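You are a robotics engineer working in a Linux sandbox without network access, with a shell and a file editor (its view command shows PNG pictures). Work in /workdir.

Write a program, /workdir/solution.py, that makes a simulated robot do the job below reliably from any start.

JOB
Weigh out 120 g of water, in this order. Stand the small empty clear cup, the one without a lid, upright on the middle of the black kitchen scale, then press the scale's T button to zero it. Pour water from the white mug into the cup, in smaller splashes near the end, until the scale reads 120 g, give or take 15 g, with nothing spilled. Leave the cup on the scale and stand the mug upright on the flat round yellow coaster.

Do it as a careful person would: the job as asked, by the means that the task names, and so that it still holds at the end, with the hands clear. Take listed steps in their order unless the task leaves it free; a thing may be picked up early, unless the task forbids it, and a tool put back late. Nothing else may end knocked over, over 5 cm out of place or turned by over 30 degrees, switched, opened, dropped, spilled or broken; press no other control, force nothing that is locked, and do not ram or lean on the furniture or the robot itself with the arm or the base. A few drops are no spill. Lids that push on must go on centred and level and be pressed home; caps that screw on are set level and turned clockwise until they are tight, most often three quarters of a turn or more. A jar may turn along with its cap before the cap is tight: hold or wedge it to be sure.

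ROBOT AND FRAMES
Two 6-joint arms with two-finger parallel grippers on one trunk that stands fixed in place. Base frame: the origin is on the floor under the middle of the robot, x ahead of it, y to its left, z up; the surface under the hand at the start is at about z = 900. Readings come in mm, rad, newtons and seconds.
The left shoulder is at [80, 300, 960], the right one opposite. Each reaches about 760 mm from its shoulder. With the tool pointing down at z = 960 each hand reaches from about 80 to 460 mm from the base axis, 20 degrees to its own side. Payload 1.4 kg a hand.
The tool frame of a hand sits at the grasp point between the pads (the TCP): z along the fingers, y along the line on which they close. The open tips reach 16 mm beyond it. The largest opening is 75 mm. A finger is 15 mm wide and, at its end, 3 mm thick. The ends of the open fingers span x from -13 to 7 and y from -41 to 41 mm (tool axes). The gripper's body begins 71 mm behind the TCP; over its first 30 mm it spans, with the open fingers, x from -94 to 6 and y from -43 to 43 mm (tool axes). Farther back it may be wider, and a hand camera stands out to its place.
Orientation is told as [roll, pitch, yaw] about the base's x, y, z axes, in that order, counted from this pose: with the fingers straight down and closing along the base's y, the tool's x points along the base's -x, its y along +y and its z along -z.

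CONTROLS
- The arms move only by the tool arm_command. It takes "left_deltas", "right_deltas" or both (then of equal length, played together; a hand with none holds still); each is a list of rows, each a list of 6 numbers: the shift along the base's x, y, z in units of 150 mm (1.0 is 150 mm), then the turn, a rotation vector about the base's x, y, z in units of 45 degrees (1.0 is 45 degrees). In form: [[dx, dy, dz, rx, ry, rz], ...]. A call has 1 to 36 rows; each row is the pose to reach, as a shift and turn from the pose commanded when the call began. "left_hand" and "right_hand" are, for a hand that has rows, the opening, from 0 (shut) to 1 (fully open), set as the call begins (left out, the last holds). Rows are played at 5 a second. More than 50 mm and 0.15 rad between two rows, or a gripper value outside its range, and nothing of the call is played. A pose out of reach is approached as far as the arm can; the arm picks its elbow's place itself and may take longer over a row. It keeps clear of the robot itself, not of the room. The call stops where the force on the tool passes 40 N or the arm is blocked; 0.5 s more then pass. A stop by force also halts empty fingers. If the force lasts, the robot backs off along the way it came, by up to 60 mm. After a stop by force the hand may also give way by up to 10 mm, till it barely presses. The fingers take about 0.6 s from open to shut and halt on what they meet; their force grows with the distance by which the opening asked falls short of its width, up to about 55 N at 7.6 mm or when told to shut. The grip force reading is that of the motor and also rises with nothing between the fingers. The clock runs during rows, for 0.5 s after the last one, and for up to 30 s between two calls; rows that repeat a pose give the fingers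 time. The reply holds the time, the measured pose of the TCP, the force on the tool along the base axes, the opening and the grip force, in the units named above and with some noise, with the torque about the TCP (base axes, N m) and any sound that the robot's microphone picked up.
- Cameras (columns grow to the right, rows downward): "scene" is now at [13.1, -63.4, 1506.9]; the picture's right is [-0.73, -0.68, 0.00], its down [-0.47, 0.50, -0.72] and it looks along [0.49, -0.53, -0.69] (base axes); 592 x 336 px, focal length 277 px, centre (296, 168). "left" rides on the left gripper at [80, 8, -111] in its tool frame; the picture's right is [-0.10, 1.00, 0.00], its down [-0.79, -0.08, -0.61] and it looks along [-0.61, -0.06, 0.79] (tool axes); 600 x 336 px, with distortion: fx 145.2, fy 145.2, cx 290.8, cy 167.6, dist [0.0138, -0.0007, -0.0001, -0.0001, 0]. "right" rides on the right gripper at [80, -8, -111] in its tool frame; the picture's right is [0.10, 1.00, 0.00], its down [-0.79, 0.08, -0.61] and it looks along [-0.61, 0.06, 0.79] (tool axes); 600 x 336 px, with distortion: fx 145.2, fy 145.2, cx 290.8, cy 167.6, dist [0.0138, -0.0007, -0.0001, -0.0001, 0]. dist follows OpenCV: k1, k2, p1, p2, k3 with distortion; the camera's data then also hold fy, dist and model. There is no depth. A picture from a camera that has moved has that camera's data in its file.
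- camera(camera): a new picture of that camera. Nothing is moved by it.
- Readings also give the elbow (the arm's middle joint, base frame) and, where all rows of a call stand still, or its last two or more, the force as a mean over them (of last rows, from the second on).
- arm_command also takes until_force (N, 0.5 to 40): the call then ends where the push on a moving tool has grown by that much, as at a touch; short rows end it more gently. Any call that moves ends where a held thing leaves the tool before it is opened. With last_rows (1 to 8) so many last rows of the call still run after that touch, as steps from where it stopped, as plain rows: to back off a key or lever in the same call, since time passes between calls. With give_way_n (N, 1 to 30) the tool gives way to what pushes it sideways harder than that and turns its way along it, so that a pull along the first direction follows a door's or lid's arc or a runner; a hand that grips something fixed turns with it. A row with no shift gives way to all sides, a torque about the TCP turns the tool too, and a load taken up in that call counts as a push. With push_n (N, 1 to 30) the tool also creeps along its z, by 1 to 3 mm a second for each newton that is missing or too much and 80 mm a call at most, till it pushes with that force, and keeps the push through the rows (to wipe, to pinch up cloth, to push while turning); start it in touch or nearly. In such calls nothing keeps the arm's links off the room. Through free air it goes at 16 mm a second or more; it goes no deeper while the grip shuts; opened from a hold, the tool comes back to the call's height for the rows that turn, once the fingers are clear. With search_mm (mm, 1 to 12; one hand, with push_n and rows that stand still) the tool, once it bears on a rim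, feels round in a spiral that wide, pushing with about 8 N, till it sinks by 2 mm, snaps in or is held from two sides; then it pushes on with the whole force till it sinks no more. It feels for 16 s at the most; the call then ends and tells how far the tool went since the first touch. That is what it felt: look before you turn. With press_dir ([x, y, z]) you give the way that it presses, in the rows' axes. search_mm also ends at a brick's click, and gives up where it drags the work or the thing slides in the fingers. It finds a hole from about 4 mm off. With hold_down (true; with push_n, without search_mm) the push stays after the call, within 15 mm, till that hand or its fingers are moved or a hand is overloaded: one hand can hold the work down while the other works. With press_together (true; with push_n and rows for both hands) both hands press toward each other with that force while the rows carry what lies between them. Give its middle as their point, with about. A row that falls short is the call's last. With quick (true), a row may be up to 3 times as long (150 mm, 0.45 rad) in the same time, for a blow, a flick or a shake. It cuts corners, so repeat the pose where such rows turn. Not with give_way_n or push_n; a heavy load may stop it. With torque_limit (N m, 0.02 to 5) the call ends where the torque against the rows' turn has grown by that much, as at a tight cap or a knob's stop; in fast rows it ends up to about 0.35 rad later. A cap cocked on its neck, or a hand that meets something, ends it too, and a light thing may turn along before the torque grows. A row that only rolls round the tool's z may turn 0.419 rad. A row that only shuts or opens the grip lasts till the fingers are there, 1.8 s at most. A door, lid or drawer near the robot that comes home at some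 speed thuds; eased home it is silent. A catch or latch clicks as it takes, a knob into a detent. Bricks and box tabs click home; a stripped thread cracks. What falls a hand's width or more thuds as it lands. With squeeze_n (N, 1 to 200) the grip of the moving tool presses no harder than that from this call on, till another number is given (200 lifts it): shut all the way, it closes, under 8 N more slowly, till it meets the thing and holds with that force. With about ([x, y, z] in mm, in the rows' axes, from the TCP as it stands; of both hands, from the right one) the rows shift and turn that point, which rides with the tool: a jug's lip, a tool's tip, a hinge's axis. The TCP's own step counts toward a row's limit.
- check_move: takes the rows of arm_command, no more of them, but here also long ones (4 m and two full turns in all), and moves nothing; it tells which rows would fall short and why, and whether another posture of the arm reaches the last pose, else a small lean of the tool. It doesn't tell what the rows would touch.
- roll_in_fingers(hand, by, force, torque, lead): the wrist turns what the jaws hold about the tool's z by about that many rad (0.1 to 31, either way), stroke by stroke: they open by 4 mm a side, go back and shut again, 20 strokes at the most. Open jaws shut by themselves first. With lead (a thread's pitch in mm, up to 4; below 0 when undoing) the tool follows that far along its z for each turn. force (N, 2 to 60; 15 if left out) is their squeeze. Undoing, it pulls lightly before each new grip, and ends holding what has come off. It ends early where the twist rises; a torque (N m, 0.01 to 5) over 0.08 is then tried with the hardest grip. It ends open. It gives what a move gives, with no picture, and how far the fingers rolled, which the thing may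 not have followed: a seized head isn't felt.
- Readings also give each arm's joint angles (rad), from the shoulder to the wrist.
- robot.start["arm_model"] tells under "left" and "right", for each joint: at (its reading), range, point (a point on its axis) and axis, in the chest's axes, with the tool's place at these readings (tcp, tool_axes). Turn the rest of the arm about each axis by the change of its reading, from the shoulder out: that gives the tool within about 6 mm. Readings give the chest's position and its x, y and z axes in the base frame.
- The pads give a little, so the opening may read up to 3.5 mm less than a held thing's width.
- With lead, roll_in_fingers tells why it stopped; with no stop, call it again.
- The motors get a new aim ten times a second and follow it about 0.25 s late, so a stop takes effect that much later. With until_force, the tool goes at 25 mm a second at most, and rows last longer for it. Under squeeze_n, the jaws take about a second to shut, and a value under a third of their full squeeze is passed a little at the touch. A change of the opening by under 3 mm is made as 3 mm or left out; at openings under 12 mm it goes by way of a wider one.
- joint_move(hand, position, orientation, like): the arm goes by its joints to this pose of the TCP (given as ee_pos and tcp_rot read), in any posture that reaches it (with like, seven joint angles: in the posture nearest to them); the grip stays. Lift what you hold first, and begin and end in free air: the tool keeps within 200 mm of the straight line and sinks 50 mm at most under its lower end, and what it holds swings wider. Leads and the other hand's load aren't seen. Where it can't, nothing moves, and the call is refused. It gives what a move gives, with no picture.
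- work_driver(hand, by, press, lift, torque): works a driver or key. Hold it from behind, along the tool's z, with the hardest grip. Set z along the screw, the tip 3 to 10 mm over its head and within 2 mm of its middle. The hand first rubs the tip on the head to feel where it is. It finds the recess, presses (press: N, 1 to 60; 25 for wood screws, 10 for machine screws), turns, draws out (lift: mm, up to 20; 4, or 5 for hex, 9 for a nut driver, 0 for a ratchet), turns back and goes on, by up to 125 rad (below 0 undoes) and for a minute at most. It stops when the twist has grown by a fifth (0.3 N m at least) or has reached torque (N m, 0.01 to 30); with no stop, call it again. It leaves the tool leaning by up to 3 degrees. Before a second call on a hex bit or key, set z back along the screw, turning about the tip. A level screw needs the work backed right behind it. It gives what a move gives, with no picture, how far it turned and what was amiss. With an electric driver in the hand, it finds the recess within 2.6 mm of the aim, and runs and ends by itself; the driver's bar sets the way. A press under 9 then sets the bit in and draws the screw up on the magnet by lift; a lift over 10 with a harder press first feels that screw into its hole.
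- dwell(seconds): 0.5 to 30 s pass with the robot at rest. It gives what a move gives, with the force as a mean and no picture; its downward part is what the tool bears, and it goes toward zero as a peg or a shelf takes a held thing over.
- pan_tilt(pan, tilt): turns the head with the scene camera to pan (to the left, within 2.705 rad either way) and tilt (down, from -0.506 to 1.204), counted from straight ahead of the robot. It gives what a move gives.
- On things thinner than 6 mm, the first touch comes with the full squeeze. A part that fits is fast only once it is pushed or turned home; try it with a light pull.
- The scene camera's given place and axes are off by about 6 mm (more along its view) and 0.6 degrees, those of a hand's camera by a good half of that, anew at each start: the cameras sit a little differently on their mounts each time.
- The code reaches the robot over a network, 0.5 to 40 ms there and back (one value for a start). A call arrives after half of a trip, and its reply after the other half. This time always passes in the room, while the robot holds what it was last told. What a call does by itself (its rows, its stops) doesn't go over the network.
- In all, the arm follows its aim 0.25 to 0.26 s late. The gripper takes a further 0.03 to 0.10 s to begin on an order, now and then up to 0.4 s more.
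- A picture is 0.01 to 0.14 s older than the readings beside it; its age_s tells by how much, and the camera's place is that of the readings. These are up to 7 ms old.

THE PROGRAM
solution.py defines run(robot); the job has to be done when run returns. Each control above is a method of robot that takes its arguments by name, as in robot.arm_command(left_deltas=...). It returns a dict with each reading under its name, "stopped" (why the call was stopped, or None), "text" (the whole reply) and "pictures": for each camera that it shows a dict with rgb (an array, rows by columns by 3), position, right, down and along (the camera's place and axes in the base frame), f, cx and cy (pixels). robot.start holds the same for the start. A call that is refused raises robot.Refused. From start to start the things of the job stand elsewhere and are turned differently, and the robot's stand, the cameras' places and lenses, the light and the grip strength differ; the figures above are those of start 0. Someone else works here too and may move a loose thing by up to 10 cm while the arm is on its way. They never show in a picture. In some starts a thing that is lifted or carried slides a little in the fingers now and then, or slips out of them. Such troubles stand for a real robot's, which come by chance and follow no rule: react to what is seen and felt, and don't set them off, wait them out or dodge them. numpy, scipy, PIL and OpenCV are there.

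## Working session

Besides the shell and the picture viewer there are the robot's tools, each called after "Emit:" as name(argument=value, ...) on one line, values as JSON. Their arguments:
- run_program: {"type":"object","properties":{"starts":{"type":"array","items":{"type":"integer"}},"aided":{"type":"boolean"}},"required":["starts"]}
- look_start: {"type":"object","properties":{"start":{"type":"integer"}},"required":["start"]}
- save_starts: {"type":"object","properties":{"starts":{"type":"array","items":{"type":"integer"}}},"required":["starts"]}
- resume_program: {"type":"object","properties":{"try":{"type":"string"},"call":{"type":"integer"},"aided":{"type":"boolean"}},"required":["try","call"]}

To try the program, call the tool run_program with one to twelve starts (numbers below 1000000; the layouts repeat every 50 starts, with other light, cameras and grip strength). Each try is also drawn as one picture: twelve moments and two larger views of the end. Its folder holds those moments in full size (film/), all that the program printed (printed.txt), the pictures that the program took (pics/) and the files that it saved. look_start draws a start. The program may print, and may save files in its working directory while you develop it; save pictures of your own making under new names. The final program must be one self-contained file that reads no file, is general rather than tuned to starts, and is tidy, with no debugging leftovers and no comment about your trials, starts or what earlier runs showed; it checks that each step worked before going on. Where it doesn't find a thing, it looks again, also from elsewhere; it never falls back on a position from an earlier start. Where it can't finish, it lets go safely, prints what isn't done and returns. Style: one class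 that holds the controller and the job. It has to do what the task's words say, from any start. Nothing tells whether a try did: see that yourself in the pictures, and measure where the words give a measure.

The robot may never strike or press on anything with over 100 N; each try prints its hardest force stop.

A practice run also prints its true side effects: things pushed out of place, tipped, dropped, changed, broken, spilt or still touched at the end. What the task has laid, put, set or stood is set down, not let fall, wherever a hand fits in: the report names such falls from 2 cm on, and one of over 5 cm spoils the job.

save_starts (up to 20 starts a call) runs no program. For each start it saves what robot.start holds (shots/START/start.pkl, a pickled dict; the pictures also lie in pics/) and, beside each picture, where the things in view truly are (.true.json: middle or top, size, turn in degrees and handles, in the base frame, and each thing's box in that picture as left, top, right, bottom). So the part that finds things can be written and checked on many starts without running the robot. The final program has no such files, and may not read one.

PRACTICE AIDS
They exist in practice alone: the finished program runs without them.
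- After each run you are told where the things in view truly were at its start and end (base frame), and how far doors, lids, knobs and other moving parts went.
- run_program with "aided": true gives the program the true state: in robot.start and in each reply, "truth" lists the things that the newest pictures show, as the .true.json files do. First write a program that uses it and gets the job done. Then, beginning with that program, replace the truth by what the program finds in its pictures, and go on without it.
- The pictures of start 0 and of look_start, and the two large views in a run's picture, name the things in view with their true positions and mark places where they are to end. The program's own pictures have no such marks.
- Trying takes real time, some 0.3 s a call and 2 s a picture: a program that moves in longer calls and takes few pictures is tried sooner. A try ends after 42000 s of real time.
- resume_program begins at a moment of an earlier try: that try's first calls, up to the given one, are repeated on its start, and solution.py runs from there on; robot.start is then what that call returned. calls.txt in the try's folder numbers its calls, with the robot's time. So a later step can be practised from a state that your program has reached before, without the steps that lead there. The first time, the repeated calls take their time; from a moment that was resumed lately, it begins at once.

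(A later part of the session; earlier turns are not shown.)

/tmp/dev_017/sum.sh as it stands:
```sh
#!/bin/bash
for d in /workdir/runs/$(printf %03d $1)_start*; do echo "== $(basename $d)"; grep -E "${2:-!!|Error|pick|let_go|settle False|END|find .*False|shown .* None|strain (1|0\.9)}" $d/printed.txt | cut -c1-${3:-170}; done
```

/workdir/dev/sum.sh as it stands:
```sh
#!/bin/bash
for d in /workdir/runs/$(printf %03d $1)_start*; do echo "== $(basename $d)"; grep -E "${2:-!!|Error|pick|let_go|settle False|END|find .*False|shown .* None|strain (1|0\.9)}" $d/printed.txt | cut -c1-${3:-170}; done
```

Emit:
run_program(starts=[243,229,242,292,200,240,226,143,203,210,217,125], aided=true)

```text
start 243: the program ran to its end; ended at 241 s after 189 calls; force stops 0; side effects: none; picture: runs/029_start243/film.png
truly, at the start (base frame, mm): rinsing cup middle [529.0, 272.0, 943.0], turned -1.0 degrees; kitchen scale pan top [648.0, -10.0, 918.0], turned -90.0 degrees; kitchen scale tare button middle [544.0, -65.0, 919.0], slid to -0.0 (shut 0.0, open 2.0); plastic mug middle [573.0, -228.0, 955.0], turned -110.0 degrees; round coaster middle [749.0, -202.0, 902.0], turned -60.0 degrees; kitchen scale middle [630.0, -10.0, 909.0], turned -90.0 degrees; gear bearing middle [760.0, -400.0, 907.0], turned -90.0 degrees; chick figurine middle [772.0, 380.0, 920.0], turned -60.0 degrees; fox figurine middle [767.0, 429.0, 925.0], turned -100.0 degrees; sponge middle [800.0, 290.0, 916.0]; penguin figurine middle [769.0, 489.0, 927.0], turned -70.0 degrees; sanding block middle [820.0, 180.0, 915.0], turned -2.0 degrees
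truly, at the end (base frame, mm): rinsing cup middle [651.0, -9.0, 961.0], turned -23.0 degrees; kitchen scale pan top [648.0, -10.0, 918.0], turned -90.0 degrees; plastic mug middle [731.0, -201.0, 959.0], turned -172.0 degrees; round coaster middle [749.0, -202.0, 902.0], turned -60.0 degrees
truly, parts that move: kitchen scale tare button slides from 0 (shut) to 2 (open) mm: -0 at the start, -0 to -0 on the way, -0 at the end; dryer heat dial turns from -45 (shut) to 45 (open) degrees: -45 at the start, -45 to -45 on the way, -45 at the end; dryer power switch slides from 0 (shut) to 9 (open) mm: 0 at the start, 0 to 0 on the way, 0 at the end; green gear turns from 0 (shut) to 360 (open) degrees: -0 at the start, -0 to -0 on the way, -0 at the end; green gear turns from 0 (shut) to 360 (open) degrees: -0 at the start, -0 to -0 on the way, -0 at the end; green sun gear turns from 0 (shut) to 360 (open) degrees: 0 at the start, 0 to 0 on the way, 0 at the end; green gear turns from 0 (shut) to 360 (open) degrees: -0 at the start, -0 to -0 on the way, -0 at the end; green gear turns from 0 (shut) to 360 (open) degrees: -0 at the start, -0 to -0 on the way, -0 at the end

start 229: the program ran to its end; ended at 221 s after 173 calls; force stops 0; side effects: none; picture: runs/029_start229/film.png
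truly, at the start (base frame, mm): rinsing cup middle [523.0, 321.0, 943.0], turned 21.0 degrees; kitchen scale pan top [648.0, 90.0, 918.0], turned -90.0 degrees; kitchen scale tare button middle [544.0, 35.0, 919.0], slid to -0.0 (shut 0.0, open 2.0); plastic mug middle [586.0, -213.0, 955.0], turned -42.0 degrees; round coaster middle [750.0, -111.0, 902.0], turned 6.0 degrees; gear bearing middle [760.0, -300.0, 907.0], turned -90.0 degrees; kitchen scale middle [630.0, 90.0, 909.0], turned -90.0 degrees; sorting tray middle [787.0, -430.0, 917.0], turned -90.0 degrees
truly, at the end (base frame, mm): rinsing cup middle [647.0, 91.0, 961.0], turned 9.0 degrees; kitchen scale pan top [648.0, 90.0, 918.0], turned -90.0 degrees; kitchen scale tare button middle [544.0, 35.0, 919.0], slid to -0.0 (shut 0.0, open 2.0); plastic mug middle [734.0, -114.0, 959.0], turned -165.0 degrees; round coaster middle [750.0, -111.0, 902.0], turned 6.0 degrees
truly, parts that move: kitchen scale tare button slides from 0 (shut) to 2 (open) mm: -0 at the start, -0 to -0 on the way, -0 at the end; dryer heat dial turns from -45 (shut) to 45 (open) degrees: -45 at the start, -45 to -45 on the way, -45 at the end; dryer start button slides from 0 (shut) to 2 (open) mm: -0 at the start, -0 to -0 on the way, -0 at the end; dryer power switch slides from 0 (shut) to 9 (open) mm: 0 at the start, 0 to 0 on the way, 0 at the end; green gear turns from 0 (shut) to 360 (open) degrees: -0 at the start, -0 to -0 on the way, -0 at the end; green gear turns from 0 (shut) to 360 (open) degrees: -0 at the start, -0 to -0 on the way, -0 at the end; dryer lid turns from 0 (shut) to 100 (open) degrees: -0 at the start, -0 to -0 on the way, -0 at the end; green sun gear turns from 0 (shut) to 360 (open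) degrees: 0 at the start, 0 to 0 on the way, 0 at the end

start 242: the program ran to its end; ended at 153 s after 118 calls; force stops 0; side effects: none; picture: runs/029_start242/film.png
truly, at the start (base frame, mm): rinsing cup middle [629.0, 184.0, 943.0], turned 126.0 degrees; kitchen scale pan top [748.0, -10.0, 918.0], turned -90.0 degrees; kitchen scale tare button middle [644.0, -65.0, 919.0], slid to -0.0 (shut 0.0, open 2.0); plastic mug middle [662.0, -161.0, 955.0], turned -170.0 degrees; round coaster middle [823.0, -255.0, 902.0], turned -60.0 degrees; kitchen scale middle [730.0, -10.0, 909.0], turned -90.0 degrees
truly, at the end (base frame, mm): rinsing cup middle [744.0, -15.0, 961.0], turned 101.0 degrees; kitchen scale pan top [748.0, -10.0, 918.0], turned -90.0 degrees; kitchen scale tare button middle [644.0, -65.0, 919.0], slid to -0.0 (shut 0.0, open 2.0); plastic mug middle [818.0, -258.0, 959.0], turned -177.0 degrees; round coaster middle [834.0, -254.0, 902.0], turned -60.0 degrees
truly, parts that move: kitchen scale tare button slides from 0 (shut) to 2 (open) mm: -0 at the start, -0 to -0 on the way, -0 at the end; dryer heat dial turns from -45 (shut) to 45 (open) degrees: -45 at the start, -45 to -45 on the way, -45 at the end; green sun gear turns from 0 (shut) to 360 (open) degrees: 0 at the start, 0 to 0 on the way, 0 at the end; dryer power switch slides from 0 (shut) to 9 (open) mm: 0 at the start, 0 to 0 on the way, 0 at the end; dryer start button slides from 0 (shut) to 2 (open) mm: -0 at the start, -0 to -0 on the way, -0 at the end; green gear turns from 0 (shut) to 360 (open) degrees: -0 at the start, -0 to -0 on the way, -0 at the end; green gear turns from 0 (shut) to 360 (open) degrees: -0 at the start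, -0 to -0 on the way, -0 at the end; green gear turns from 0 (shut) to 360 (open) degrees: -0 at the start, -0 to -0 on the way, -0 at the end

start 292: the program ran to its end; ended at 148 s after 110 calls; force stops 0; side effects: none; picture: runs/029_start292/film.png
truly, at the start (base frame, mm): rinsing cup middle [629.0, 184.0, 943.0], turned 126.0 degrees; kitchen scale pan top [748.0, -10.0, 918.0], turned -90.0 degrees; kitchen scale tare button middle [644.0, -65.0, 919.0], slid to -0.0 (shut 0.0, open 2.0); plastic mug middle [662.0, -161.0, 955.0], turned -170.0 degrees; round coaster middle [823.0, -255.0, 902.0], turned -60.0 degrees; kitchen scale middle [730.0, -10.0, 909.0], turned -90.0 degrees
truly, at the end (base frame, mm): rinsing cup middle [750.0, -19.0, 961.0], turned 108.0 degrees; kitchen scale pan top [748.0, -10.0, 918.0], turned -90.0 degrees; kitchen scale tare button middle [644.0, -65.0, 919.0], slid to -0.0 (shut 0.0, open 2.0); plastic mug middle [809.0, -257.0, 959.0], turned -177.0 degrees; round coaster middle [823.0, -255.0, 902.0], turned -60.0 degrees
truly, parts that move: kitchen scale tare button slides from 0 (shut) to 2 (open) mm: -0 at the start, -0 to -0 on the way, -0 at the end; dryer heat dial turns from -45 (shut) to 45 (open) degrees: -45 at the start, -45 to -45 on the way, -45 at the end; green sun gear turns from 0 (shut) to 360 (open) degrees: 0 at the start, 0 to 0 on the way, 0 at the end; dryer power switch slides from 0 (shut) to 9 (open) mm: 0 at the start, 0 to 0 on the way, 0 at the end; dryer start button slides from 0 (shut) to 2 (open) mm: -0 at the start, -0 to -0 on the way, -0 at the end; green gear turns from 0 (shut) to 360 (open) degrees: -0 at the start, -0 to -0 on the way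, -0 at the end; green gear turns from 0 (shut) to 360 (open) degrees: -0 at the start, -0 to -0 on the way, -0 at the end; green gear turns from 0 (shut) to 360 (open) degrees: -0 at the start, -0 to -0 on the way, -0 at the end

start 200: the program ran to its end; ended at 154 s after 132 calls; force stops 0; side effects: none; picture: runs/029_start200/film.png
truly, at the start (base frame, mm): rinsing cup middle [610.0, -288.0, 943.0], turned -47.0 degrees; kitchen scale pan top [486.0, -359.0, 918.0], turned -135.0 degrees; kitchen scale tare button middle [374.0, -325.0, 919.0], slid to -0.0 (shut 0.0, open 2.0); plastic mug middle [228.0, -580.0, 955.0], turned 116.0 degrees; round coaster middle [420.0, -556.0, 902.0], turned 34.0 degrees; kitchen scale middle [474.0, -346.0, 909.0], turned -135.0 degrees; dryer heat dial middle [404.0, -729.0, 944.0], turned to -45.0 degrees (shut -45.0, open 45.0); dryer start button middle [368.0, -781.0, 968.0], slid to -0.0 (shut 0.0, open 2.0); dryer power switch middle [372.0, -772.0, 928.0], slid to 0.0 (shut 0.0, open 9.0); cracked print middle [546.0, -599.0, 914.0], turned -155.0 degrees; sorting tray middle [217.0, -825.0, 917.0], turned -135.0 degrees; toy sailboat middle [602.0, -652.0, 923.0], turned -125.0 degrees; filament dryer middle [533.0, -816.0, 952.0], turned -135.0 degrees
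truly, at the end (base frame, mm): rinsing cup middle [487.0, -359.0, 961.0], turned -56.0 degrees; kitchen scale pan top [486.0, -359.0, 918.0], turned -135.0 degrees; plastic mug middle [409.0, -547.0, 959.0], turned 145.0 degrees; round coaster middle [420.0, -556.0, 902.0], turned 34.0 degrees; sorting tray middle [217.0, -825.0, 917.0], turned -135.0 degrees; gear bearing middle [290.0, -714.0, 907.0], turned -135.0 degrees
truly, parts that move: kitchen scale tare button slides from 0 (shut) to 2 (open) mm: -0 at the start, -0 to -0 on the way, -0 at the end; dryer heat dial turns from -45 (shut) to 45 (open) degrees: -45 at the start, -45 to -45 on the way, -45 at the end; dryer start button slides from 0 (shut) to 2 (open) mm: -0 at the start, -0 to -0 on the way, -0 at the end; dryer power switch slides from 0 (shut) to 9 (open) mm: 0 at the start, 0 to 0 on the way, 0 at the end; green gear turns from 0 (shut) to 360 (open) degrees: -0 at the start, -0 to -0 on the way, -0 at the end; green gear turns from 0 (shut) to 360 (open) degrees: -0 at the start, -0 to -0 on the way, -0 at the end; green gear turns from 0 (shut) to 360 (open) degrees: -0 at the start, -0 to -0 on the way, -0 at the end; green sun gear turns from 0 (shut) to 360 (open) degrees: 0 at the start, 0 to 0 on the way, 0 at the end

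start 240: the program ran to its end; ended at 173 s after 138 calls; force stops 0; side effects: none; picture: runs/029_start240/film.png
truly, at the start (base frame, mm): rinsing cup middle [595.0, 242.0, 943.0], turned 96.0 degrees; kitchen scale pan top [648.0, 90.0, 918.0], turned -90.0 degrees; kitchen scale tare button middle [544.0, 35.0, 919.0], slid to -0.0 (shut 0.0, open 2.0); plastic mug middle [584.0, -87.0, 955.0], turned -113.0 degrees; round coaster middle [777.0, -185.0, 902.0], turned -101.0 degrees; kitchen scale middle [630.0, 90.0, 909.0], turned -90.0 degrees; gear bearing middle [760.0, -300.0, 907.0], turned -90.0 degrees; sorting tray middle [787.0, -430.0, 917.0], turned -90.0 degrees; sponge middle [800.0, 390.0, 916.0]; chick figurine middle [772.0, 480.0, 920.0], turned -60.0 degrees; sanding block middle [820.0, 280.0, 915.0], turned -2.0 degrees; fox figurine middle [767.0, 529.0, 925.0], turned -100.0 degrees; plastic scraper middle [825.0, 212.0, 906.0], turned -90.0 degrees
truly, at the end (base frame, mm): rinsing cup middle [651.0, 90.0, 961.0], turned 89.0 degrees; kitchen scale pan top [648.0, 90.0, 918.0], turned -90.0 degrees; plastic mug middle [763.0, -186.0, 959.0], turned -171.0 degrees; round coaster middle [777.0, -185.0, 902.0], turned -101.0 degrees
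truly, parts that move: kitchen scale tare button slides from 0 (shut) to 2 (open) mm: -0 at the start, -0 to -0 on the way, -0 at the end; dryer heat dial turns from -45 (shut) to 45 (open) degrees: -45 at the start, -45 to -45 on the way, -45 at the end; dryer start button slides from 0 (shut) to 2 (open) mm: -0 at the start, -0 to -0 on the way, -0 at the end; dryer power switch slides from 0 (shut) to 9 (open) mm: 0 at the start, 0 to 0 on the way, 0 at the end; dryer lid turns from 0 (shut) to 100 (open) degrees: -0 at the start, -0 to -0 on the way, -0 at the end; green gear turns from 0 (shut) to 360 (open) degrees: -0 at the start, -0 to -0 on the way, -0 at the end; green gear turns from 0 (shut) to 360 (open) degrees: -0 at the start, -0 to -0 on the way, -0 at the end; green gear turns from 0 (shut) to 360 (open) degrees: -0 at the start, -0 to -0 on the way, -0 at the end

start 226: the program ran to its end; ended at 168 s after 138 calls; force stops 0; side effects: none; picture: runs/029_start226/film.png
truly, at the start (base frame, mm): rinsing cup middle [498.0, 196.0, 943.0], turned 70.0 degrees; kitchen scale pan top [598.0, -60.0, 918.0], turned -90.0 degrees; kitchen scale tare button middle [494.0, -115.0, 919.0], slid to -0.0 (shut 0.0, open 2.0); plastic mug middle [508.0, -250.0, 955.0], turned -139.0 degrees; round coaster middle [701.0, -310.0, 902.0], turned -92.0 degrees; chick figurine middle [722.0, 330.0, 920.0], turned -60.0 degrees; fox figurine middle [717.0, 379.0, 925.0], turned -100.0 degrees; penguin figurine middle [719.0, 439.0, 927.0], turned -70.0 degrees; sponge middle [750.0, 240.0, 916.0]; kitchen scale middle [580.0, -60.0, 909.0], turned -90.0 degrees; gnome figurine middle [722.0, 495.0, 937.0], turned -105.0 degrees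; owl figurine middle [718.0, 549.0, 930.0], turned -80.0 degrees; sanding block middle [770.0, 130.0, 915.0], turned -2.0 degrees; gear bearing middle [710.0, -450.0, 907.0], turned -90.0 degrees
truly, at the end (base frame, mm): rinsing cup middle [601.0, -57.0, 961.0], turned 49.0 degrees; kitchen scale pan top [598.0, -60.0, 918.0], turned -90.0 degrees; kitchen scale tare button middle [494.0, -115.0, 919.0], slid to -0.0 (shut 0.0, open 2.0); plastic mug middle [697.0, -318.0, 959.0], turned -170.0 degrees; round coaster middle [704.0, -310.0, 902.0], turned -92.0 degrees
truly, parts that move: kitchen scale tare button slides from 0 (shut) to 2 (open) mm: -0 at the start, -0 to -0 on the way, -0 at the end; dryer heat dial turns from -45 (shut) to 45 (open) degrees: -45 at the start, -45 to -45 on the way, -45 at the end; green gear turns from 0 (shut) to 360 (open) degrees: -0 at the start, -0 to -0 on the way, -0 at the end; green gear turns from 0 (shut) to 360 (open) degrees: -0 at the start, -0 to -0 on the way, -0 at the end; green gear turns from 0 (shut) to 360 (open) degrees: -0 at the start, -0 to -0 on the way, -0 at the end; green sun gear turns from 0 (shut) to 360 (open) degrees: 0 at the start, 0 to 0 on the way, 0 at the end; green gear turns from 0 (shut) to 360 (open) degrees: -0 at the start, -0 to -0 on the way, -0 at the end; green gear turns from 0 (shut) to 360 (open) degrees: -0 at the start, -0 to -0 on the way, -0 at the end

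start 143: the program ran to its end; ended at 194 s after 158 calls; force stops 0; side effects: none; picture: runs/029_start143/film.png
truly, at the start (base frame, mm): rinsing cup middle [529.0, 272.0, 943.0], turned -1.0 degrees; kitchen scale pan top [648.0, -10.0, 918.0], turned -90.0 degrees; kitchen scale tare button middle [544.0, -65.0, 919.0], slid to -0.0 (shut 0.0, open 2.0); plastic mug middle [573.0, -228.0, 955.0], turned -110.0 degrees; round coaster middle [749.0, -202.0, 902.0], turned -60.0 degrees; kitchen scale middle [630.0, -10.0, 909.0], turned -90.0 degrees; gear bearing middle [760.0, -400.0, 907.0], turned -90.0 degrees; chick figurine middle [772.0, 380.0, 920.0], turned -60.0 degrees; fox figurine middle [767.0, 429.0, 925.0], turned -100.0 degrees; sponge middle [800.0, 290.0, 916.0]; penguin figurine middle [769.0, 489.0, 927.0], turned -70.0 degrees; sanding block middle [820.0, 180.0, 915.0], turned -2.0 degrees
truly, at the end (base frame, mm): rinsing cup middle [644.0, -11.0, 961.0], turned -29.0 degrees; kitchen scale pan top [648.0, -10.0, 918.0], turned -90.0 degrees; kitchen scale tare button middle [544.0, -65.0, 919.0], slid to -0.0 (shut 0.0, open 2.0); plastic mug middle [739.0, -201.0, 959.0], turned -171.0 degrees; round coaster middle [749.0, -202.0, 902.0], turned -60.0 degrees
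truly, parts that move: kitchen scale tare button slides from 0 (shut) to 2 (open) mm: -0 at the start, -0 to -0 on the way, -0 at the end; dryer heat dial turns from -45 (shut) to 45 (open) degrees: -45 at the start, -45 to -45 on the way, -45 at the end; dryer start button slides from 0 (shut) to 2 (open) mm: -0 at the start, -0 to -0 on the way, -0 at the end; green gear turns from 0 (shut) to 360 (open) degrees: -0 at the start, -0 to -0 on the way, -0 at the end; dryer power switch slides from 0 (shut) to 9 (open) mm: 0 at the start, 0 to 0 on the way, 0 at the end; green sun gear turns from 0 (shut) to 360 (open) degrees: 0 at the start, 0 to 0 on the way, 0 at the end; green gear turns from 0 (shut) to 360 (open) degrees: -0 at the start, -0 to -0 on the way, -0 at the end; green gear turns from 0 (shut) to 360 (open) degrees: -0 at the start, -0 to -0 on the way, -0 at the end

start 203: the program ran to its end; ended at 209 s after 169 calls; force stops 0; side effects: none; picture: runs/029_start203/film.png
truly, at the start (base frame, mm): rinsing cup middle [545.0, 312.0, 943.0], turned 146.0 degrees; kitchen scale pan top [598.0, 140.0, 918.0], turned -90.0 degrees; kitchen scale tare button middle [494.0, 85.0, 919.0], slid to -0.0 (shut 0.0, open 2.0); plastic mug middle [497.0, -68.0, 955.0], turned 143.0 degrees; round coaster middle [662.0, -107.0, 902.0], turned -28.0 degrees; gear bearing middle [710.0, -250.0, 907.0], turned -90.0 degrees; sorting tray middle [737.0, -380.0, 917.0], turned -90.0 degrees; dryer power switch middle [809.0, -233.0, 928.0], slid to 0.0 (shut 0.0, open 9.0); dryer heat dial middle [801.0, -180.0, 944.0], turned to -45.0 degrees (shut -45.0, open 45.0); fox figurine middle [717.0, 579.0, 925.0], turned -100.0 degrees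; chick figurine middle [722.0, 530.0, 920.0], turned -60.0 degrees; penguin figurine middle [719.0, 639.0, 927.0], turned -70.0 degrees
truly, at the end (base frame, mm): rinsing cup middle [599.0, 142.0, 961.0], turned 135.0 degrees; kitchen scale pan top [598.0, 140.0, 918.0], turned -90.0 degrees; kitchen scale tare button middle [494.0, 85.0, 919.0], slid to -0.0 (shut 0.0, open 2.0); plastic mug middle [645.0, -115.0, 959.0], turned -162.0 degrees; round coaster middle [662.0, -107.0, 902.0], turned -28.0 degrees
truly, parts that move: kitchen scale tare button slides from 0 (shut) to 2 (open) mm: -0 at the start, -0 to -0 on the way, -0 at the end; dryer power switch slides from 0 (shut) to 9 (open) mm: 0 at the start, 0 to 0 on the way, 0 at the end; dryer heat dial turns from -45 (shut) to 45 (open) degrees: -45 at the start, -45 to -45 on the way, -45 at the end; green sun gear turns from 0 (shut) to 360 (open) degrees: 0 at the start, 0 to 0 on the way, 0 at the end; dryer start button slides from 0 (shut) to 2 (open) mm: -0 at the start, -0 to -0 on the way, -0 at the end; dryer lid turns from 0 (shut) to 100 (open) degrees: -0 at the start, -0 to -0 on the way, -0 at the end; green gear turns from 0 (shut) to 360 (open) degrees: -0 at the start, -0 to -0 on the way, -0 at the end; green gear turns from 0 (shut) to 360 (open) degrees: -0 at the start, -0 to -0 on the way, -0 at the end

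start 210: the program ran to its end; ended at 225 s after 179 calls; force stops 0; side effects: none; picture: runs/029_start210/film.png
truly, at the start (base frame, mm): rinsing cup middle [563.0, 183.0, 943.0], turned 50.0 degrees; kitchen scale pan top [548.0, -10.0, 918.0], turned -90.0 degrees; kitchen scale tare button middle [444.0, -65.0, 919.0], slid to -0.0 (shut 0.0, open 2.0); plastic mug middle [520.0, -303.0, 955.0], turned -94.0 degrees; round coaster middle [672.0, -267.0, 902.0], turned -96.0 degrees; gear bearing middle [660.0, -400.0, 907.0], turned -90.0 degrees; kitchen scale middle [530.0, -10.0, 909.0], turned -90.0 degrees; chick figurine middle [672.0, 380.0, 920.0], turned -60.0 degrees; fox figurine middle [667.0, 429.0, 925.0], turned -100.0 degrees; sponge middle [700.0, 290.0, 916.0]; penguin figurine middle [669.0, 489.0, 927.0], turned -70.0 degrees; sanding block middle [720.0, 180.0, 915.0], turned -2.0 degrees; gnome figurine middle [672.0, 545.0, 937.0], turned -105.0 degrees; sorting tray middle [687.0, -530.0, 917.0], turned -90.0 degrees; dryer heat dial middle [751.0, -330.0, 944.0], turned to -45.0 degrees (shut -45.0, open 45.0)
truly, at the end (base frame, mm): rinsing cup middle [549.0, -9.0, 961.0], turned 43.0 degrees; kitchen scale pan top [548.0, -10.0, 918.0], turned -90.0 degrees; kitchen scale tare button middle [444.0, -65.0, 919.0], slid to -0.0 (shut 0.0, open 2.0); plastic mug middle [669.0, -270.0, 959.0], turned -170.0 degrees; round coaster middle [673.0, -267.0, 902.0], turned -96.0 degrees
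truly, parts that move: kitchen scale tare button slides from 0 (shut) to 2 (open) mm: -0 at the start, -0 to -0 on the way, -0 at the end; dryer heat dial turns from -45 (shut) to 45 (open) degrees: -45 at the start, -45 to -45 on the way, -45 at the end; green gear turns from 0 (shut) to 360 (open) degrees: -0 at the start, -0 to -0 on the way, -0 at the end; green gear turns from 0 (shut) to 360 (open) degrees: -0 at the start, -0 to -0 on the way, -0 at the end; green sun gear turns from 0 (shut) to 360 (open) degrees: 0 at the start, 0 to 0 on the way, 0 at the end; green gear turns from 0 (shut) to 360 (open) degrees: -0 at the start, -0 to -0 on the way, -0 at the end; green gear turns from 0 (shut) to 360 (open) degrees: -0 at the start, -0 to -0 on the way, -0 at the end; green gear turns from 0 (shut) to 360 (open) degrees: -0 at the start, -0 to -0 on the way, -0 at the end

start 217: the program ran to its end; ended at 201 s after 163 calls; force stops 0; side effects: none; picture: runs/029_start217/film.png
truly, at the start (base frame, mm): rinsing cup middle [508.0, 234.0, 943.0], turned -55.0 degrees; kitchen scale pan top [598.0, -60.0, 918.0], turned -90.0 degrees; kitchen scale tare button middle [494.0, -115.0, 919.0], slid to -0.0 (shut 0.0, open 2.0); plastic mug middle [513.0, -229.0, 955.0], turned -77.0 degrees; round coaster middle [699.0, -320.0, 902.0], turned 58.0 degrees; kitchen scale middle [580.0, -60.0, 909.0], turned -90.0 degrees; chick figurine middle [722.0, 330.0, 920.0], turned -60.0 degrees; fox figurine middle [717.0, 379.0, 925.0], turned -100.0 degrees; gear bearing middle [710.0, -450.0, 907.0], turned -90.0 degrees; penguin figurine middle [719.0, 439.0, 927.0], turned -70.0 degrees; sponge middle [750.0, 240.0, 916.0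]
truly, at the end (base frame, mm): rinsing cup middle [601.0, -56.0, 961.0], turned -88.0 degrees; kitchen scale pan top [598.0, -60.0, 918.0], turned -90.0 degrees; kitchen scale tare button middle [494.0, -115.0, 919.0], slid to -0.0 (shut 0.0, open 2.0); plastic mug middle [683.0, -318.0, 959.0], turned 178.0 degrees; round coaster middle [699.0, -320.0, 902.0], turned 58.0 degrees
truly, parts that move: kitchen scale tare button slides from 0 (shut) to 2 (open) mm: -0 at the start, -0 to -0 on the way, -0 at the end; dryer heat dial turns from -45 (shut) to 45 (open) degrees: -45 at the start, -45 to -45 on the way, -45 at the end; dryer power switch slides from 0 (shut) to 9 (open) mm: 0 at the start, 0 to 0 on the way, 0 at the end; green gear turns from 0 (shut) to 360 (open) degrees: -0 at the start, -0 to -0 on the way, -0 at the end; green gear turns from 0 (shut) to 360 (open) degrees: -0 at the start, -0 to -0 on the way, -0 at the end; green sun gear turns from 0 (shut) to 360 (open) degrees: 0 at the start, 0 to 0 on the way, 0 at the end; green gear turns from 0 (shut) to 360 (open) degrees: -0 at the start, -0 to -0 on the way, -0 at the end; green gear turns from 0 (shut) to 360 (open) degrees: -0 at the start, -0 to -0 on the way, -0 at the end

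start 125: the program ran to its end; ended at 165 s after 142 calls; force stops 0; side effects: none; picture: runs/029_start125/film.png
truly, at the start (base frame, mm): rinsing cup middle [478.0, 257.0, 943.0], turned 135.0 degrees; kitchen scale pan top [498.0, -60.0, 918.0], turned -90.0 degrees; kitchen scale tare button middle [394.0, -115.0, 919.0], slid to -0.0 (shut 0.0, open 2.0); plastic mug middle [431.0, -258.0, 955.0], turned 149.0 degrees; round coaster middle [623.0, -286.0, 902.0], turned 97.0 degrees; gear bearing middle [610.0, -450.0, 907.0], turned -90.0 degrees; penguin figurine middle [619.0, 439.0, 927.0], turned -70.0 degrees; gnome figurine middle [622.0, 495.0, 937.0], turned -105.0 degrees; fox figurine middle [617.0, 379.0, 925.0], turned -100.0 degrees; owl figurine middle [618.0, 549.0, 930.0], turned -80.0 degrees; kitchen scale middle [480.0, -60.0, 909.0], turned -90.0 degrees; chick figurine middle [622.0, 330.0, 920.0], turned -60.0 degrees; sorting tray middle [637.0, -580.0, 917.0], turned -90.0 degrees; dryer heat dial middle [701.0, -380.0, 944.0], turned to -45.0 degrees (shut -45.0, open 45.0); dryer power switch middle [709.0, -433.0, 928.0], slid to 0.0 (shut 0.0, open 9.0); sponge middle [650.0, 240.0, 916.0]
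truly, at the end (base frame, mm): rinsing cup middle [498.0, -57.0, 961.0], turned 102.0 degrees; kitchen scale pan top [498.0, -60.0, 918.0], turned -90.0 degrees; kitchen scale tare button middle [394.0, -115.0, 919.0], slid to -0.0 (shut 0.0, open 2.0); plastic mug middle [604.0, -288.0, 959.0], turned -176.0 degrees; round coaster middle [623.0, -286.0, 902.0], turned 97.0 degrees
truly, parts that move: kitchen scale tare button slides from 0 (shut) to 2 (open) mm: -0 at the start, -0 to -0 on the way, -0 at the end; dryer heat dial turns from -45 (shut) to 45 (open) degrees: -45 at the start, -45 to -45 on the way, -45 at the end; dryer power switch slides from 0 (shut) to 9 (open) mm: 0 at the start, 0 to 0 on the way, 0 at the end; dryer start button slides from 0 (shut) to 2 (open) mm: -0 at the start, -0 to -0 on the way, -0 at the end; green gear turns from 0 (shut) to 360 (open) degrees: -0 at the start, -0 to -0 on the way, -0 at the end; green sun gear turns from 0 (shut) to 360 (open) degrees: 0 at the start, 0 to 0 on the way, 0 at the end; green gear turns from 0 (shut) to 360 (open) degrees: -0 at the start, -0 to -0 on the way, -0 at the end; green gear turns from 0 (shut) to 360 (open) degrees: -0 at the start, -0 to -0 on the way, -0 at the end
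```

```bash
cd /workdir && ./build final; dev/sum.sh 29 'OFF|!!|pick \[.cup|Done|Not done|Stopped' 130
```

```text
1509 solution.py
== 029_start125
 28  36.8 pick ['cup', 'left', 75.0, 67.0, 8] -> True gap 67.9 cup[0 0 0] (1 49 52) tilt 0.0/0 mug[ 1 -2  0] yaw-1
 59  73.3 OFF first est [-0.1 -0.7] true [ 0. -1.]
 59  73.3 OFF plan left [-2.3  1.9  0. ]
 77  94.2 pick ['cup', 'left', 75.0, 67.0, 8] -> True gap 67.5 cup[1 0 0] (1 47 51) tilt 0.0/0 mug[-1 -2  0] yaw-1
 96 117.7 OFF second est [-0.1  2.9] true [0. 3.]
Done: the scale shows 120 g.
== 029_start143
 28  41.0 pick ['cup', 'left', 75.0, 67.0, 8] -> True gap 68.6 cup[-4  0  0] (0 56 63) tilt 0.0/0 mug[ 0 -3  0] yaw-2
 53  72.8 OFF first est [ 2.3 -0.1] true [2. 0.]
 53  72.8 OFF plan right [-2.7 -1.3  0. ]
 71  92.3 pick ['cup', 'right', 75.0, 67.0, 8] -> True gap 69.7 cup[ 1 -2  0] (0 65 69) tilt 0.0/0 mug[ 0 -3  0] yaw-1
 90 114.5 OFF second est [-2.  -1.3] true [-4. -1.]
Done: the scale shows 120 g.
== 029_start200
 27  37.2 pick ['cup', 'right', 75.0, 67.0, 8] -> True gap 67.9 cup[ 4 -2  0] (2 50 52) tilt 0.0/0 mug[-4  0  0] yaw+0
 48  62.4 OFF first est [ 1.9 -0.7] true [ 0. -2.]
 48  62.4 OFF plan right [-2.4 -1.8  0. ]
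 69  86.3 pick ['cup', 'right', 75.0, 67.0, 8] -> True gap 67.1 cup[ 1 -1 -1] (1 48 52) tilt 0.0/0
 86 106.6 OFF second est [1.  0.7] true [1. 0.]
Done: the scale shows 120 g.
== 029_start203
 16  29.9 pick ['cup', 'left', 75.0, 67.0, 8] -> False gap 75.0 cup[-70  -5   0] mug[-2  0  0] yaw+0
 38  54.5 pick ['cup', 'left', 75.0, 67.0, 8] -> True gap 68.4 cup[1 2 0] (1 49 52) tilt 0.0/0 mug[-2  0  0] yaw+0
 63  84.7 OFF first est [-0.1 -0.2] true [-2. -1.]
 63  84.7 OFF plan left [-2.9  0.9  0. ]
 85 109.0 pick ['cup', 'left', 75.0, 67.0, 8] -> True gap 67.5 cup[ 0 -3  0] (2 49 52) tilt 0.0/0 mug[-2  0  0] yaw+0
102 128.9 OFF second est [1.6 2.4] true [1. 2.]
Done: the scale shows 120 g.
== 029_start210
 22  33.5 pick ['cup', 'left', 75.0, 67.0, 8] -> False gap 75.1 cup[88 36  0] mug[ 4 -3  0] yaw+0
 41  56.3 pick ['cup', 'left', 75.0, 67.0, 8] -> True gap 67.9 cup[-3 -1 -1] (1 48 51) tilt 0.0/0 mug[ 4 -4  0] yaw+0
 64  85.6 OFF first est [-0.6  1.2] true [-2.  1.]
 64  85.6 OFF plan left [-2.5  1.6  0. ]
 84 108.8 pick ['cup', 'left', 75.0, 67.0, 8] -> True gap 67.3 cup[ 1 -2 -1] (0 47 51) tilt 0.0/0 mug[ 4 -4  0] yaw+0
104 133.1 OFF second est [1.3 1.5] true [1. 1.]
Done: the scale shows 120 g.
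== 029_start217
 28  41.0 pick ['cup', 'left', 75.0, 67.0, 8] -> True gap 69.4 cup[-3 -2  0] (1 59 63) tilt 0.0/0 mug[16 13  0] yaw+69
 58  76.0 OFF first est [ 1.1 -4.1] true [ 0. -4.]
 58  76.0 OFF plan right [-2.7 -1.2  0. ]
 74  92.8 pick ['cup', 'right', 75.0, 67.0, 8] -> True gap 67.6 cup[ 1 -1  0] (0 49 52) tilt 0.0/0 mug[16 14  0] yaw+70
 93 115.3 OFF second est [3.1 3.3] true [3. 4.]
Done: the scale shows 120 g.
== 029_start226
 32  44.2 pick ['cup', 'left', 75.0, 67.0, 8] -> True gap 69.1 cup[-3 -2 -1] (0 55 62) tilt 0.0/0 mug[ 0 -2  0] yaw-2
 57  75.7 OFF first est [2.2 0.7] true [1. 0.]
 57  75.7 OFF plan right [-2.8 -1.2  0. ]
 76  97.3 pick ['cup', 'right', 75.0, 67.0, 8] -> True gap 67.2 cup[ 3 -1 -1] (0 49 51) tilt 0.0/0 mug[ 0 -2  0] yaw-2
 94 118.7 OFF second est [4.1 2.6] true [3. 3.]
Done: the scale shows 120 g.
== 029_start229
 30  41.7 pick ['cup', 'left', 75.0, 67.0, 8] -> True gap 69.3 cup[ 0 -1  0] (2 58 63) tilt 0.0/0 mug[ 5 14  0] yaw+47
 55  72.3 OFF first est [ 0.4 -1.6] true [ 0. -3.]
 55  72.3 OFF plan left [-2.8  1.   0. ]
 76  96.6 pick ['cup', 'left', 75.0, 67.0, 8] -> True gap 67.3 cup[ 1 -3  0] (0 47 56) tilt 0.0/0 mug[ 6 14  0] yaw+49
 96 121.2 OFF second est [0.3 0.8] true [-1.  1.]
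Done: the scale shows 120 g.
== 029_start240
 29  43.4 pick ['cup', 'left', 75.0, 67.0, 8] -> True gap 68.1 cup[-1  0  0] (1 57 63) tilt 0.0/0 mug[ 1 -2  0] yaw+0
 50  68.9 OFF first est [ 2.5 -2.1] true [ 2. -2.]
 50  68.9 OFF plan left [-2.8  1.   0. ]
 72  93.7 pick ['cup', 'left', 75.0, 67.0, 8] -> True gap 68.1 cup[-2 -2  0] (0 57 63) tilt 0.0/0 mug[ 0 -2  0] yaw+0
 91 116.9 OFF second est [2.4 1.3] true [3. 0.]
Done: the scale shows 120 g.
== 029_start242
 30  43.7 pick ['cup', 'left', 75.0, 67.0, 8] -> True gap 71.2 cup[-3 -1 -1] (-7 73 59) tilt 0.0/0 mug[-1 -1  0] yaw-1
 58  79.0 OFF first est [-1.9 -4.3] true [-4. -5.]
 58  79.0 OFF plan right [-14.8  -6.2   0. ]
 64  88.9 pick ['cup', 'right', 75.0, 67.0, 8] -> False gap 75.0 cup[2 0 0] mug[-2 -1  0] yaw-1
 66  95.5 OFF second est [-1.5 -4.5] true [-4. -5.]
Done: the scale shows 120 g.
== 029_start243
 16  29.4 pick ['cup', 'left', 75.0, 67.0, 8] -> False gap 75.0 cup[-56 -15   0] mug[ 2 -3  0] yaw-2
 35  51.2 pick ['cup', 'left', 75.0, 67.0, 8] -> True gap 67.9 cup[-4  0 -1] (0 57 62) tilt 0.0/0 mug[ 1 -3  0] yaw-3
 84 105.9 !!carry None
!!STOP 91 stopped in row 4 (left hand): the arm was blocked (hand on something outside); the commanded pose is now the measured on
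 91 113.5 !!short left [ 0.8  0.2 15.7] [-0.3 -0.7  0. ]
106 136.1 OFF first est [-6.4  4.5] true [-3.  3.]
106 136.1 OFF plan right [-2.7 -1.3  0. ]
131 165.2 pick ['cup', 'right', 75.0, 67.0, 8] -> True gap 67.8 cup[ 2  0 -1] (0 54 62) tilt 0.0/0 mug[ 1 -2  0] yaw-3
151 190.2 OFF second est [ 1.9 -0.1] true [3. 1.]
Done: the scale shows 120 g.
== 029_start292
 31  45.7 pick ['cup', 'left', 75.0, 67.0, 8] -> True gap 71.0 cup[-3 -2 -1] (-5 71 60) tilt 0.0/0 mug[ 0 -1  0] yaw-1
 56  79.0 OFF first est [ 2.7 -7.2] true [ 2. -9.]
 56  79.0 OFF plan right [-14.8  -6.2   0. ]
 62  89.4 pick ['cup', 'right', 75.0, 67.0, 8] -> False gap 75.0 cup[2 0 0] mug[-1 -1  0] yaw-2
 64  96.0 OFF second est [ 3.8 -8.8] true [ 2. -9.]
Done: the scale shows 120 g.
```

```bash
cd /workdir && for s in 210 226 242; do echo == $s; grep -v '^$' runs/029_start$s/printed.txt | tail -24 | grep -vE "trail|travel|cpu" | cut -c1-210; done
```

```text
== 210
134 172.5   look S sc+100/0 co+100/0 mu+95/0 cu+83/0 |R f60[2.5 1.8 0.9] o72:2/0.6 sc+80/0 co+100/0 mu+79/1 cu+50/0   E  cup[1 1 0] mug[ 3 -3  0] yaw+0
137 174.3   look S sc+100/0 co+100/0 mu+83/0 cu+81/0 |R f64[2.5 1.9 0.8] o63:1/0.1 sc+72/0 co+87/0 mu+63/0 cu+41/0   E  cup[ 1  1 -1] mug[ 3 -3  0] yaw+0
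140 176.0   look S sc+100/0 co+100/0 mu+83/0 cu+83/0 |R f65[2.5 1.9 0.7] o68:0/0.0 sc+65/0 co+75/0 mu+73/0 cu+50/0   E  cup[ 1  1 -1] mug[ 3 -3  0] yaw+0
143 177.7   look S sc+100/0 co+100/0 mu+86/0 cu+79/0 |R f65[2.5 2.  0.6] o61:0/0.0 sc-54/0 co+64/0 mu+67/0 cu+42/0   E  cup[ 1  1 -1] mug[ 3 -3  0] yaw+0
147 182.7   settle True right 4 [-0.7 -0.7 -1.9] [-0.1  0.4 -0.1]
150 188.4 pick ['mug', 'right', 50, 10.5, 200] -> True gap 9.0 cup[ 1  1 -1] mug[ 3 -4  0] (-62 64 60) tilt 0.0/0 yaw+0
155 191.7   look R o81:1/0.2 sc+67/0 co+83/0 mu+86/0 cu-30/0 |S sc+100/0 co+100/0 mu+90/1 cu+81/0   E  cup[ 1  1 -1] mug[ 1 -5  0] (-60 65 60) tilt 0.4/0 yaw+0
155 191.7  carry mug [ 614. -269.  991.] az 3 pitch 60 strain 0.00
159 195.4   look R o79:1/0.1 sc+65/0 co+100/0 mu+79/0 cu-37/0 |S sc+100/0 co+100/0 mu+64/0 cu+75/0   E  cup[ 1  1 -1] mug[ 4 -3 -2] (-60 66 59) tilt 0.3/1 yaw+0
161 199.6   LOOSE mug [0.28, 0.41, 0.61]
163 199.6   look R o76:1/0.2 sc+68/0 co+71/0 mu+54/0 |S sc+100/0 co+100/0 mu-45/0 cu+83/0   E  cup[ 1  1 -1] mug[ 4 -3 16] (-50 79 78) tilt 13.2/18 yaw+0
168 208.0   settle False right 4 [ -3.2   2.2 -12.8] [ 0.1 -0.8  0. ]
172 213.9   settle False right 3 [ -6.3  -0.9 -21.2] [ 0.  -0.3 -0. ]
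173 215.2 let_go mug ([662.0, -266.0, 966.0], 8, [903.0, 1029.0]) [-0.9, 0.1, 0.8]
176 220.5 set_down ['mug', 'coaster', 50] -> True 
178 225.1 survey ['mug'] -> None  sc+100/0 co+96/0 mu+57/3 cu+81/0 cup[ 1  1 -1] mug[-2 -2  0] yaw-2
179 225.1 survey ['scale', 'cup'] -> None  sc+100/0 co+100/0 mu+55/0 cu+81/0 cup[ 1  1 -1] mug[ 0 -2  0] yaw-2
Done: the scale shows 120 g.
179 225.1 END
== 226
 94 118.7 survey ['scale', 'cup'] -> None  sc+100/0 co+100/0 mu+94/0 cu+79/1 cup[1 0 0] mug[ 0 -2  0] yaw-2
 94 118.7 OFF second est [4.1 2.6] true [3. 3.]
 95 118.7 survey ['scale', 'coaster', 'mug', 'cup'] -> None  sc+100/0 co+100/0 mu+94/0 cu+79/0 cup[2 0 0] mug[ 0 -2  0] yaw-2
101 125.1   look S sc+100/0 co+100/0 mu+94/0 cu+75/0 |R f60[ 1.4  0.3 -6.7] o75:5/0.7 sc+84/0 co+69/1 mu+75/2 cu+42/0   E  cup[1 0 0] mug[-1 -1  0] yaw-2
104 127.0   look S sc+100/0 co+100/0 mu+92/0 cu+73/0 |R f67[ 1.5  0.7 -8.3] o68:1/0.1 sc+78/0 co+63/0 mu+69/0 cu+58/0   E  cup[1 0 0] mug[-1 -1  0] yaw-1
107 128.6   look S sc+100/0 co+100/0 mu+86/0 cu+79/0 |R f68[ 1.5  0.8 -8.6] o67:0/0.0 sc+71/0 co+61/0 mu+83/0 cu+44/0   E  cup[1 0 0] mug[-1 -1  0] yaw-1
110 130.3   look S sc+100/0 co+100/0 mu+88/0 cu+77/0 |R f64[ 1.6  0.8 -8.8] o66:0/0.0 sc+70/0 co+61/0 mu+79/0 cu?19/0   E  cup[ 1  0 -1] mug[-1 -1  0] yaw-1
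113 136.4 pick ['mug', 'right', 50, 10.5, 200] -> True gap 9.2 cup[ 1  0 -1] mug[-1 -1  0] (-63 62 59) tilt 0.0/0 yaw+0
116 139.6   LOOSE mug [0.3, 0.43, 0.82]
118 139.6   look R o95:1/0.1 sc+100/0 co+96/0 mu+87/0 cu+52/0 |S sc+100/0 co+100/0 mu+67/2 cu+83/0   E  cup[ 1  0 -1] mug[-3 -3 -1] (-52 101 74) tilt 11.8/15 yaw+0
118 139.6  carry mug [ 657. -315. 1027.] az -4 pitch 74 strain 0.00
122 144.8   look R o83:1/0.2 sc+74/0 co+68/0 mu+96/0 cu-35/0 |S sc+100/0 co+100/0 mu-48/1 cu+84/0   E  cup[ 2  0 -1] mug[-4 -5  0] (-51 101 73) tilt 6.3/10 yaw+0
127 151.2   look R o71:1/0.2 sc+68/0 co+74/0 mu+92/0 cu+50/0 |S sc+100/0 co+100/0 mu+65/1 cu+83/0   E  cup[ 1  0 -1] mug[-2 -4  0] (-51 101 73) tilt 0.4/5 yaw+0
132 157.8 let_go mug ([685.0, -308.0, 963.0], 4, [903.0, 1022.0]) [-7.3, -0.6, -0.1]
135 162.9 set_down ['mug', 'coaster', 50] -> True 
137 167.5 survey ['mug'] -> None  sc+100/0 co+97/0 mu+52/10 cu+79/0 cup[ 2  0 -1] mug[-3 -1  0] yaw-2
138 167.5 survey ['scale', 'cup'] -> None  sc+100/0 co+97/0 mu+54/1 cu+81/0 cup[ 2  0 -1] mug[-2 -2  0] yaw-2
Done: the scale shows 120 g.
138 167.5 END
== 242
 67  95.5 survey ['scale', 'coaster', 'mug', 'cup'] -> None  sc+100/0 co+96/0 mu+79/0 cu+84/0 cup[2 0 0] mug[-2 -1  0] yaw-1
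 72 100.6   look S sc+100/0 mu+76/0 cu+83/0 |R f55[0.  3.5 6.5] o83:4/0.9 sc+85/0 co+100/0 mu+62/1 cu+49/0   E  cup[3 0 0] mug[-2  0  0] yaw-1
 76 103.4   look S sc+100/0 mu+77/0 cu+84/0 |R f56[0.  3.6 7. ] o79:2/0.2 sc+79/0 co+100/0 mu+77/0 cu+67/0   E  cup[3 1 0] mug[-2  0  0] yaw+0
 79 105.1   look S sc+100/0 co+90/0 mu+76/0 cu+79/0 |R f56[0.  3.5 7.2] o79:1/0.1 sc+72/0 co+100/0 mu+79/0 cu+57/0   E  cup[2 1 0] mug[-3  0  0] yaw+0
 82 106.8   look S sc+100/0 co+88/0 mu+72/0 cu+79/0 |R f57[0.  3.5 7.3] o71:0/0.0 sc-54/0 co+98/0 mu+79/0 cu+46/0   E  cup[2 1 0] mug[-3  0  0] yaw+0
 85 112.8 pick ['mug', 'right', 50, 10.5, 200] -> True gap 10.3 cup[2 1 0] mug[-2 -1  0] (-62 74 70) tilt 0.0/0 yaw+0
 90 116.2   look R o75:2/0.3 sc+65/0 co+100/0 mu+68/0 cu+52/0 |S sc+100/0 mu+89/0 cu+83/0   E  cup[2 1 0] mug[-3 -1  0] (-61 76 70) tilt 1.4/1 yaw+0
 90 116.2  carry mug [ 762. -270. 1003.] az 2 pitch 70 strain 0.94
 94 120.2   look R o74:3/0.3 sc+64/2 co+92/0 mu+84/0 cu-37/0 |S sc+100/0 mu+80/0 cu+84/0   E  cup[ 3  1 -1] mug[-3 -2  0] (-60 77 69) tilt 0.8/1 yaw+0
 98 124.4   look R sc-55/0 co+76/1 mu+76/0 cu+58/1 |S sc+100/0 co+100/0 mu+88/0 cu+84/0   E  cup[ 2  1 -1] mug[-3 -3  0] (-58 78 76) tilt 5.2/10 yaw+0
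106 134.3   settle False right 6 [  0.2  -3.  -18.5] [-0.  -0.1 -0.1]
111 140.7   settle False right 4 [ -3.7   1.3 -13.9] [-0.  -0.6 -0. ]
112 141.9 let_go mug ([805.0, -258.0, 969.0], 12, [902.0, 1036.0]) [-6.0, 0.1, 0.9]
115 147.1 set_down ['mug', 'coaster', 50] -> True 
117 152.6 survey ['mug'] -> None  sc+98/0 ~ co+100/1 mu+64/3 cu+86/0 cup[ 2  1 -1] mug[-5 -2  0] yaw-1
118 152.6 survey ['scale', 'cup'] -> None  sc+100/0 co+100/0 mu+73/0 cu+83/0 cup[ 2  1 -1] mug[-4 -3  0] yaw-1
Done: the scale shows 120 g.
118 152.6 END
```

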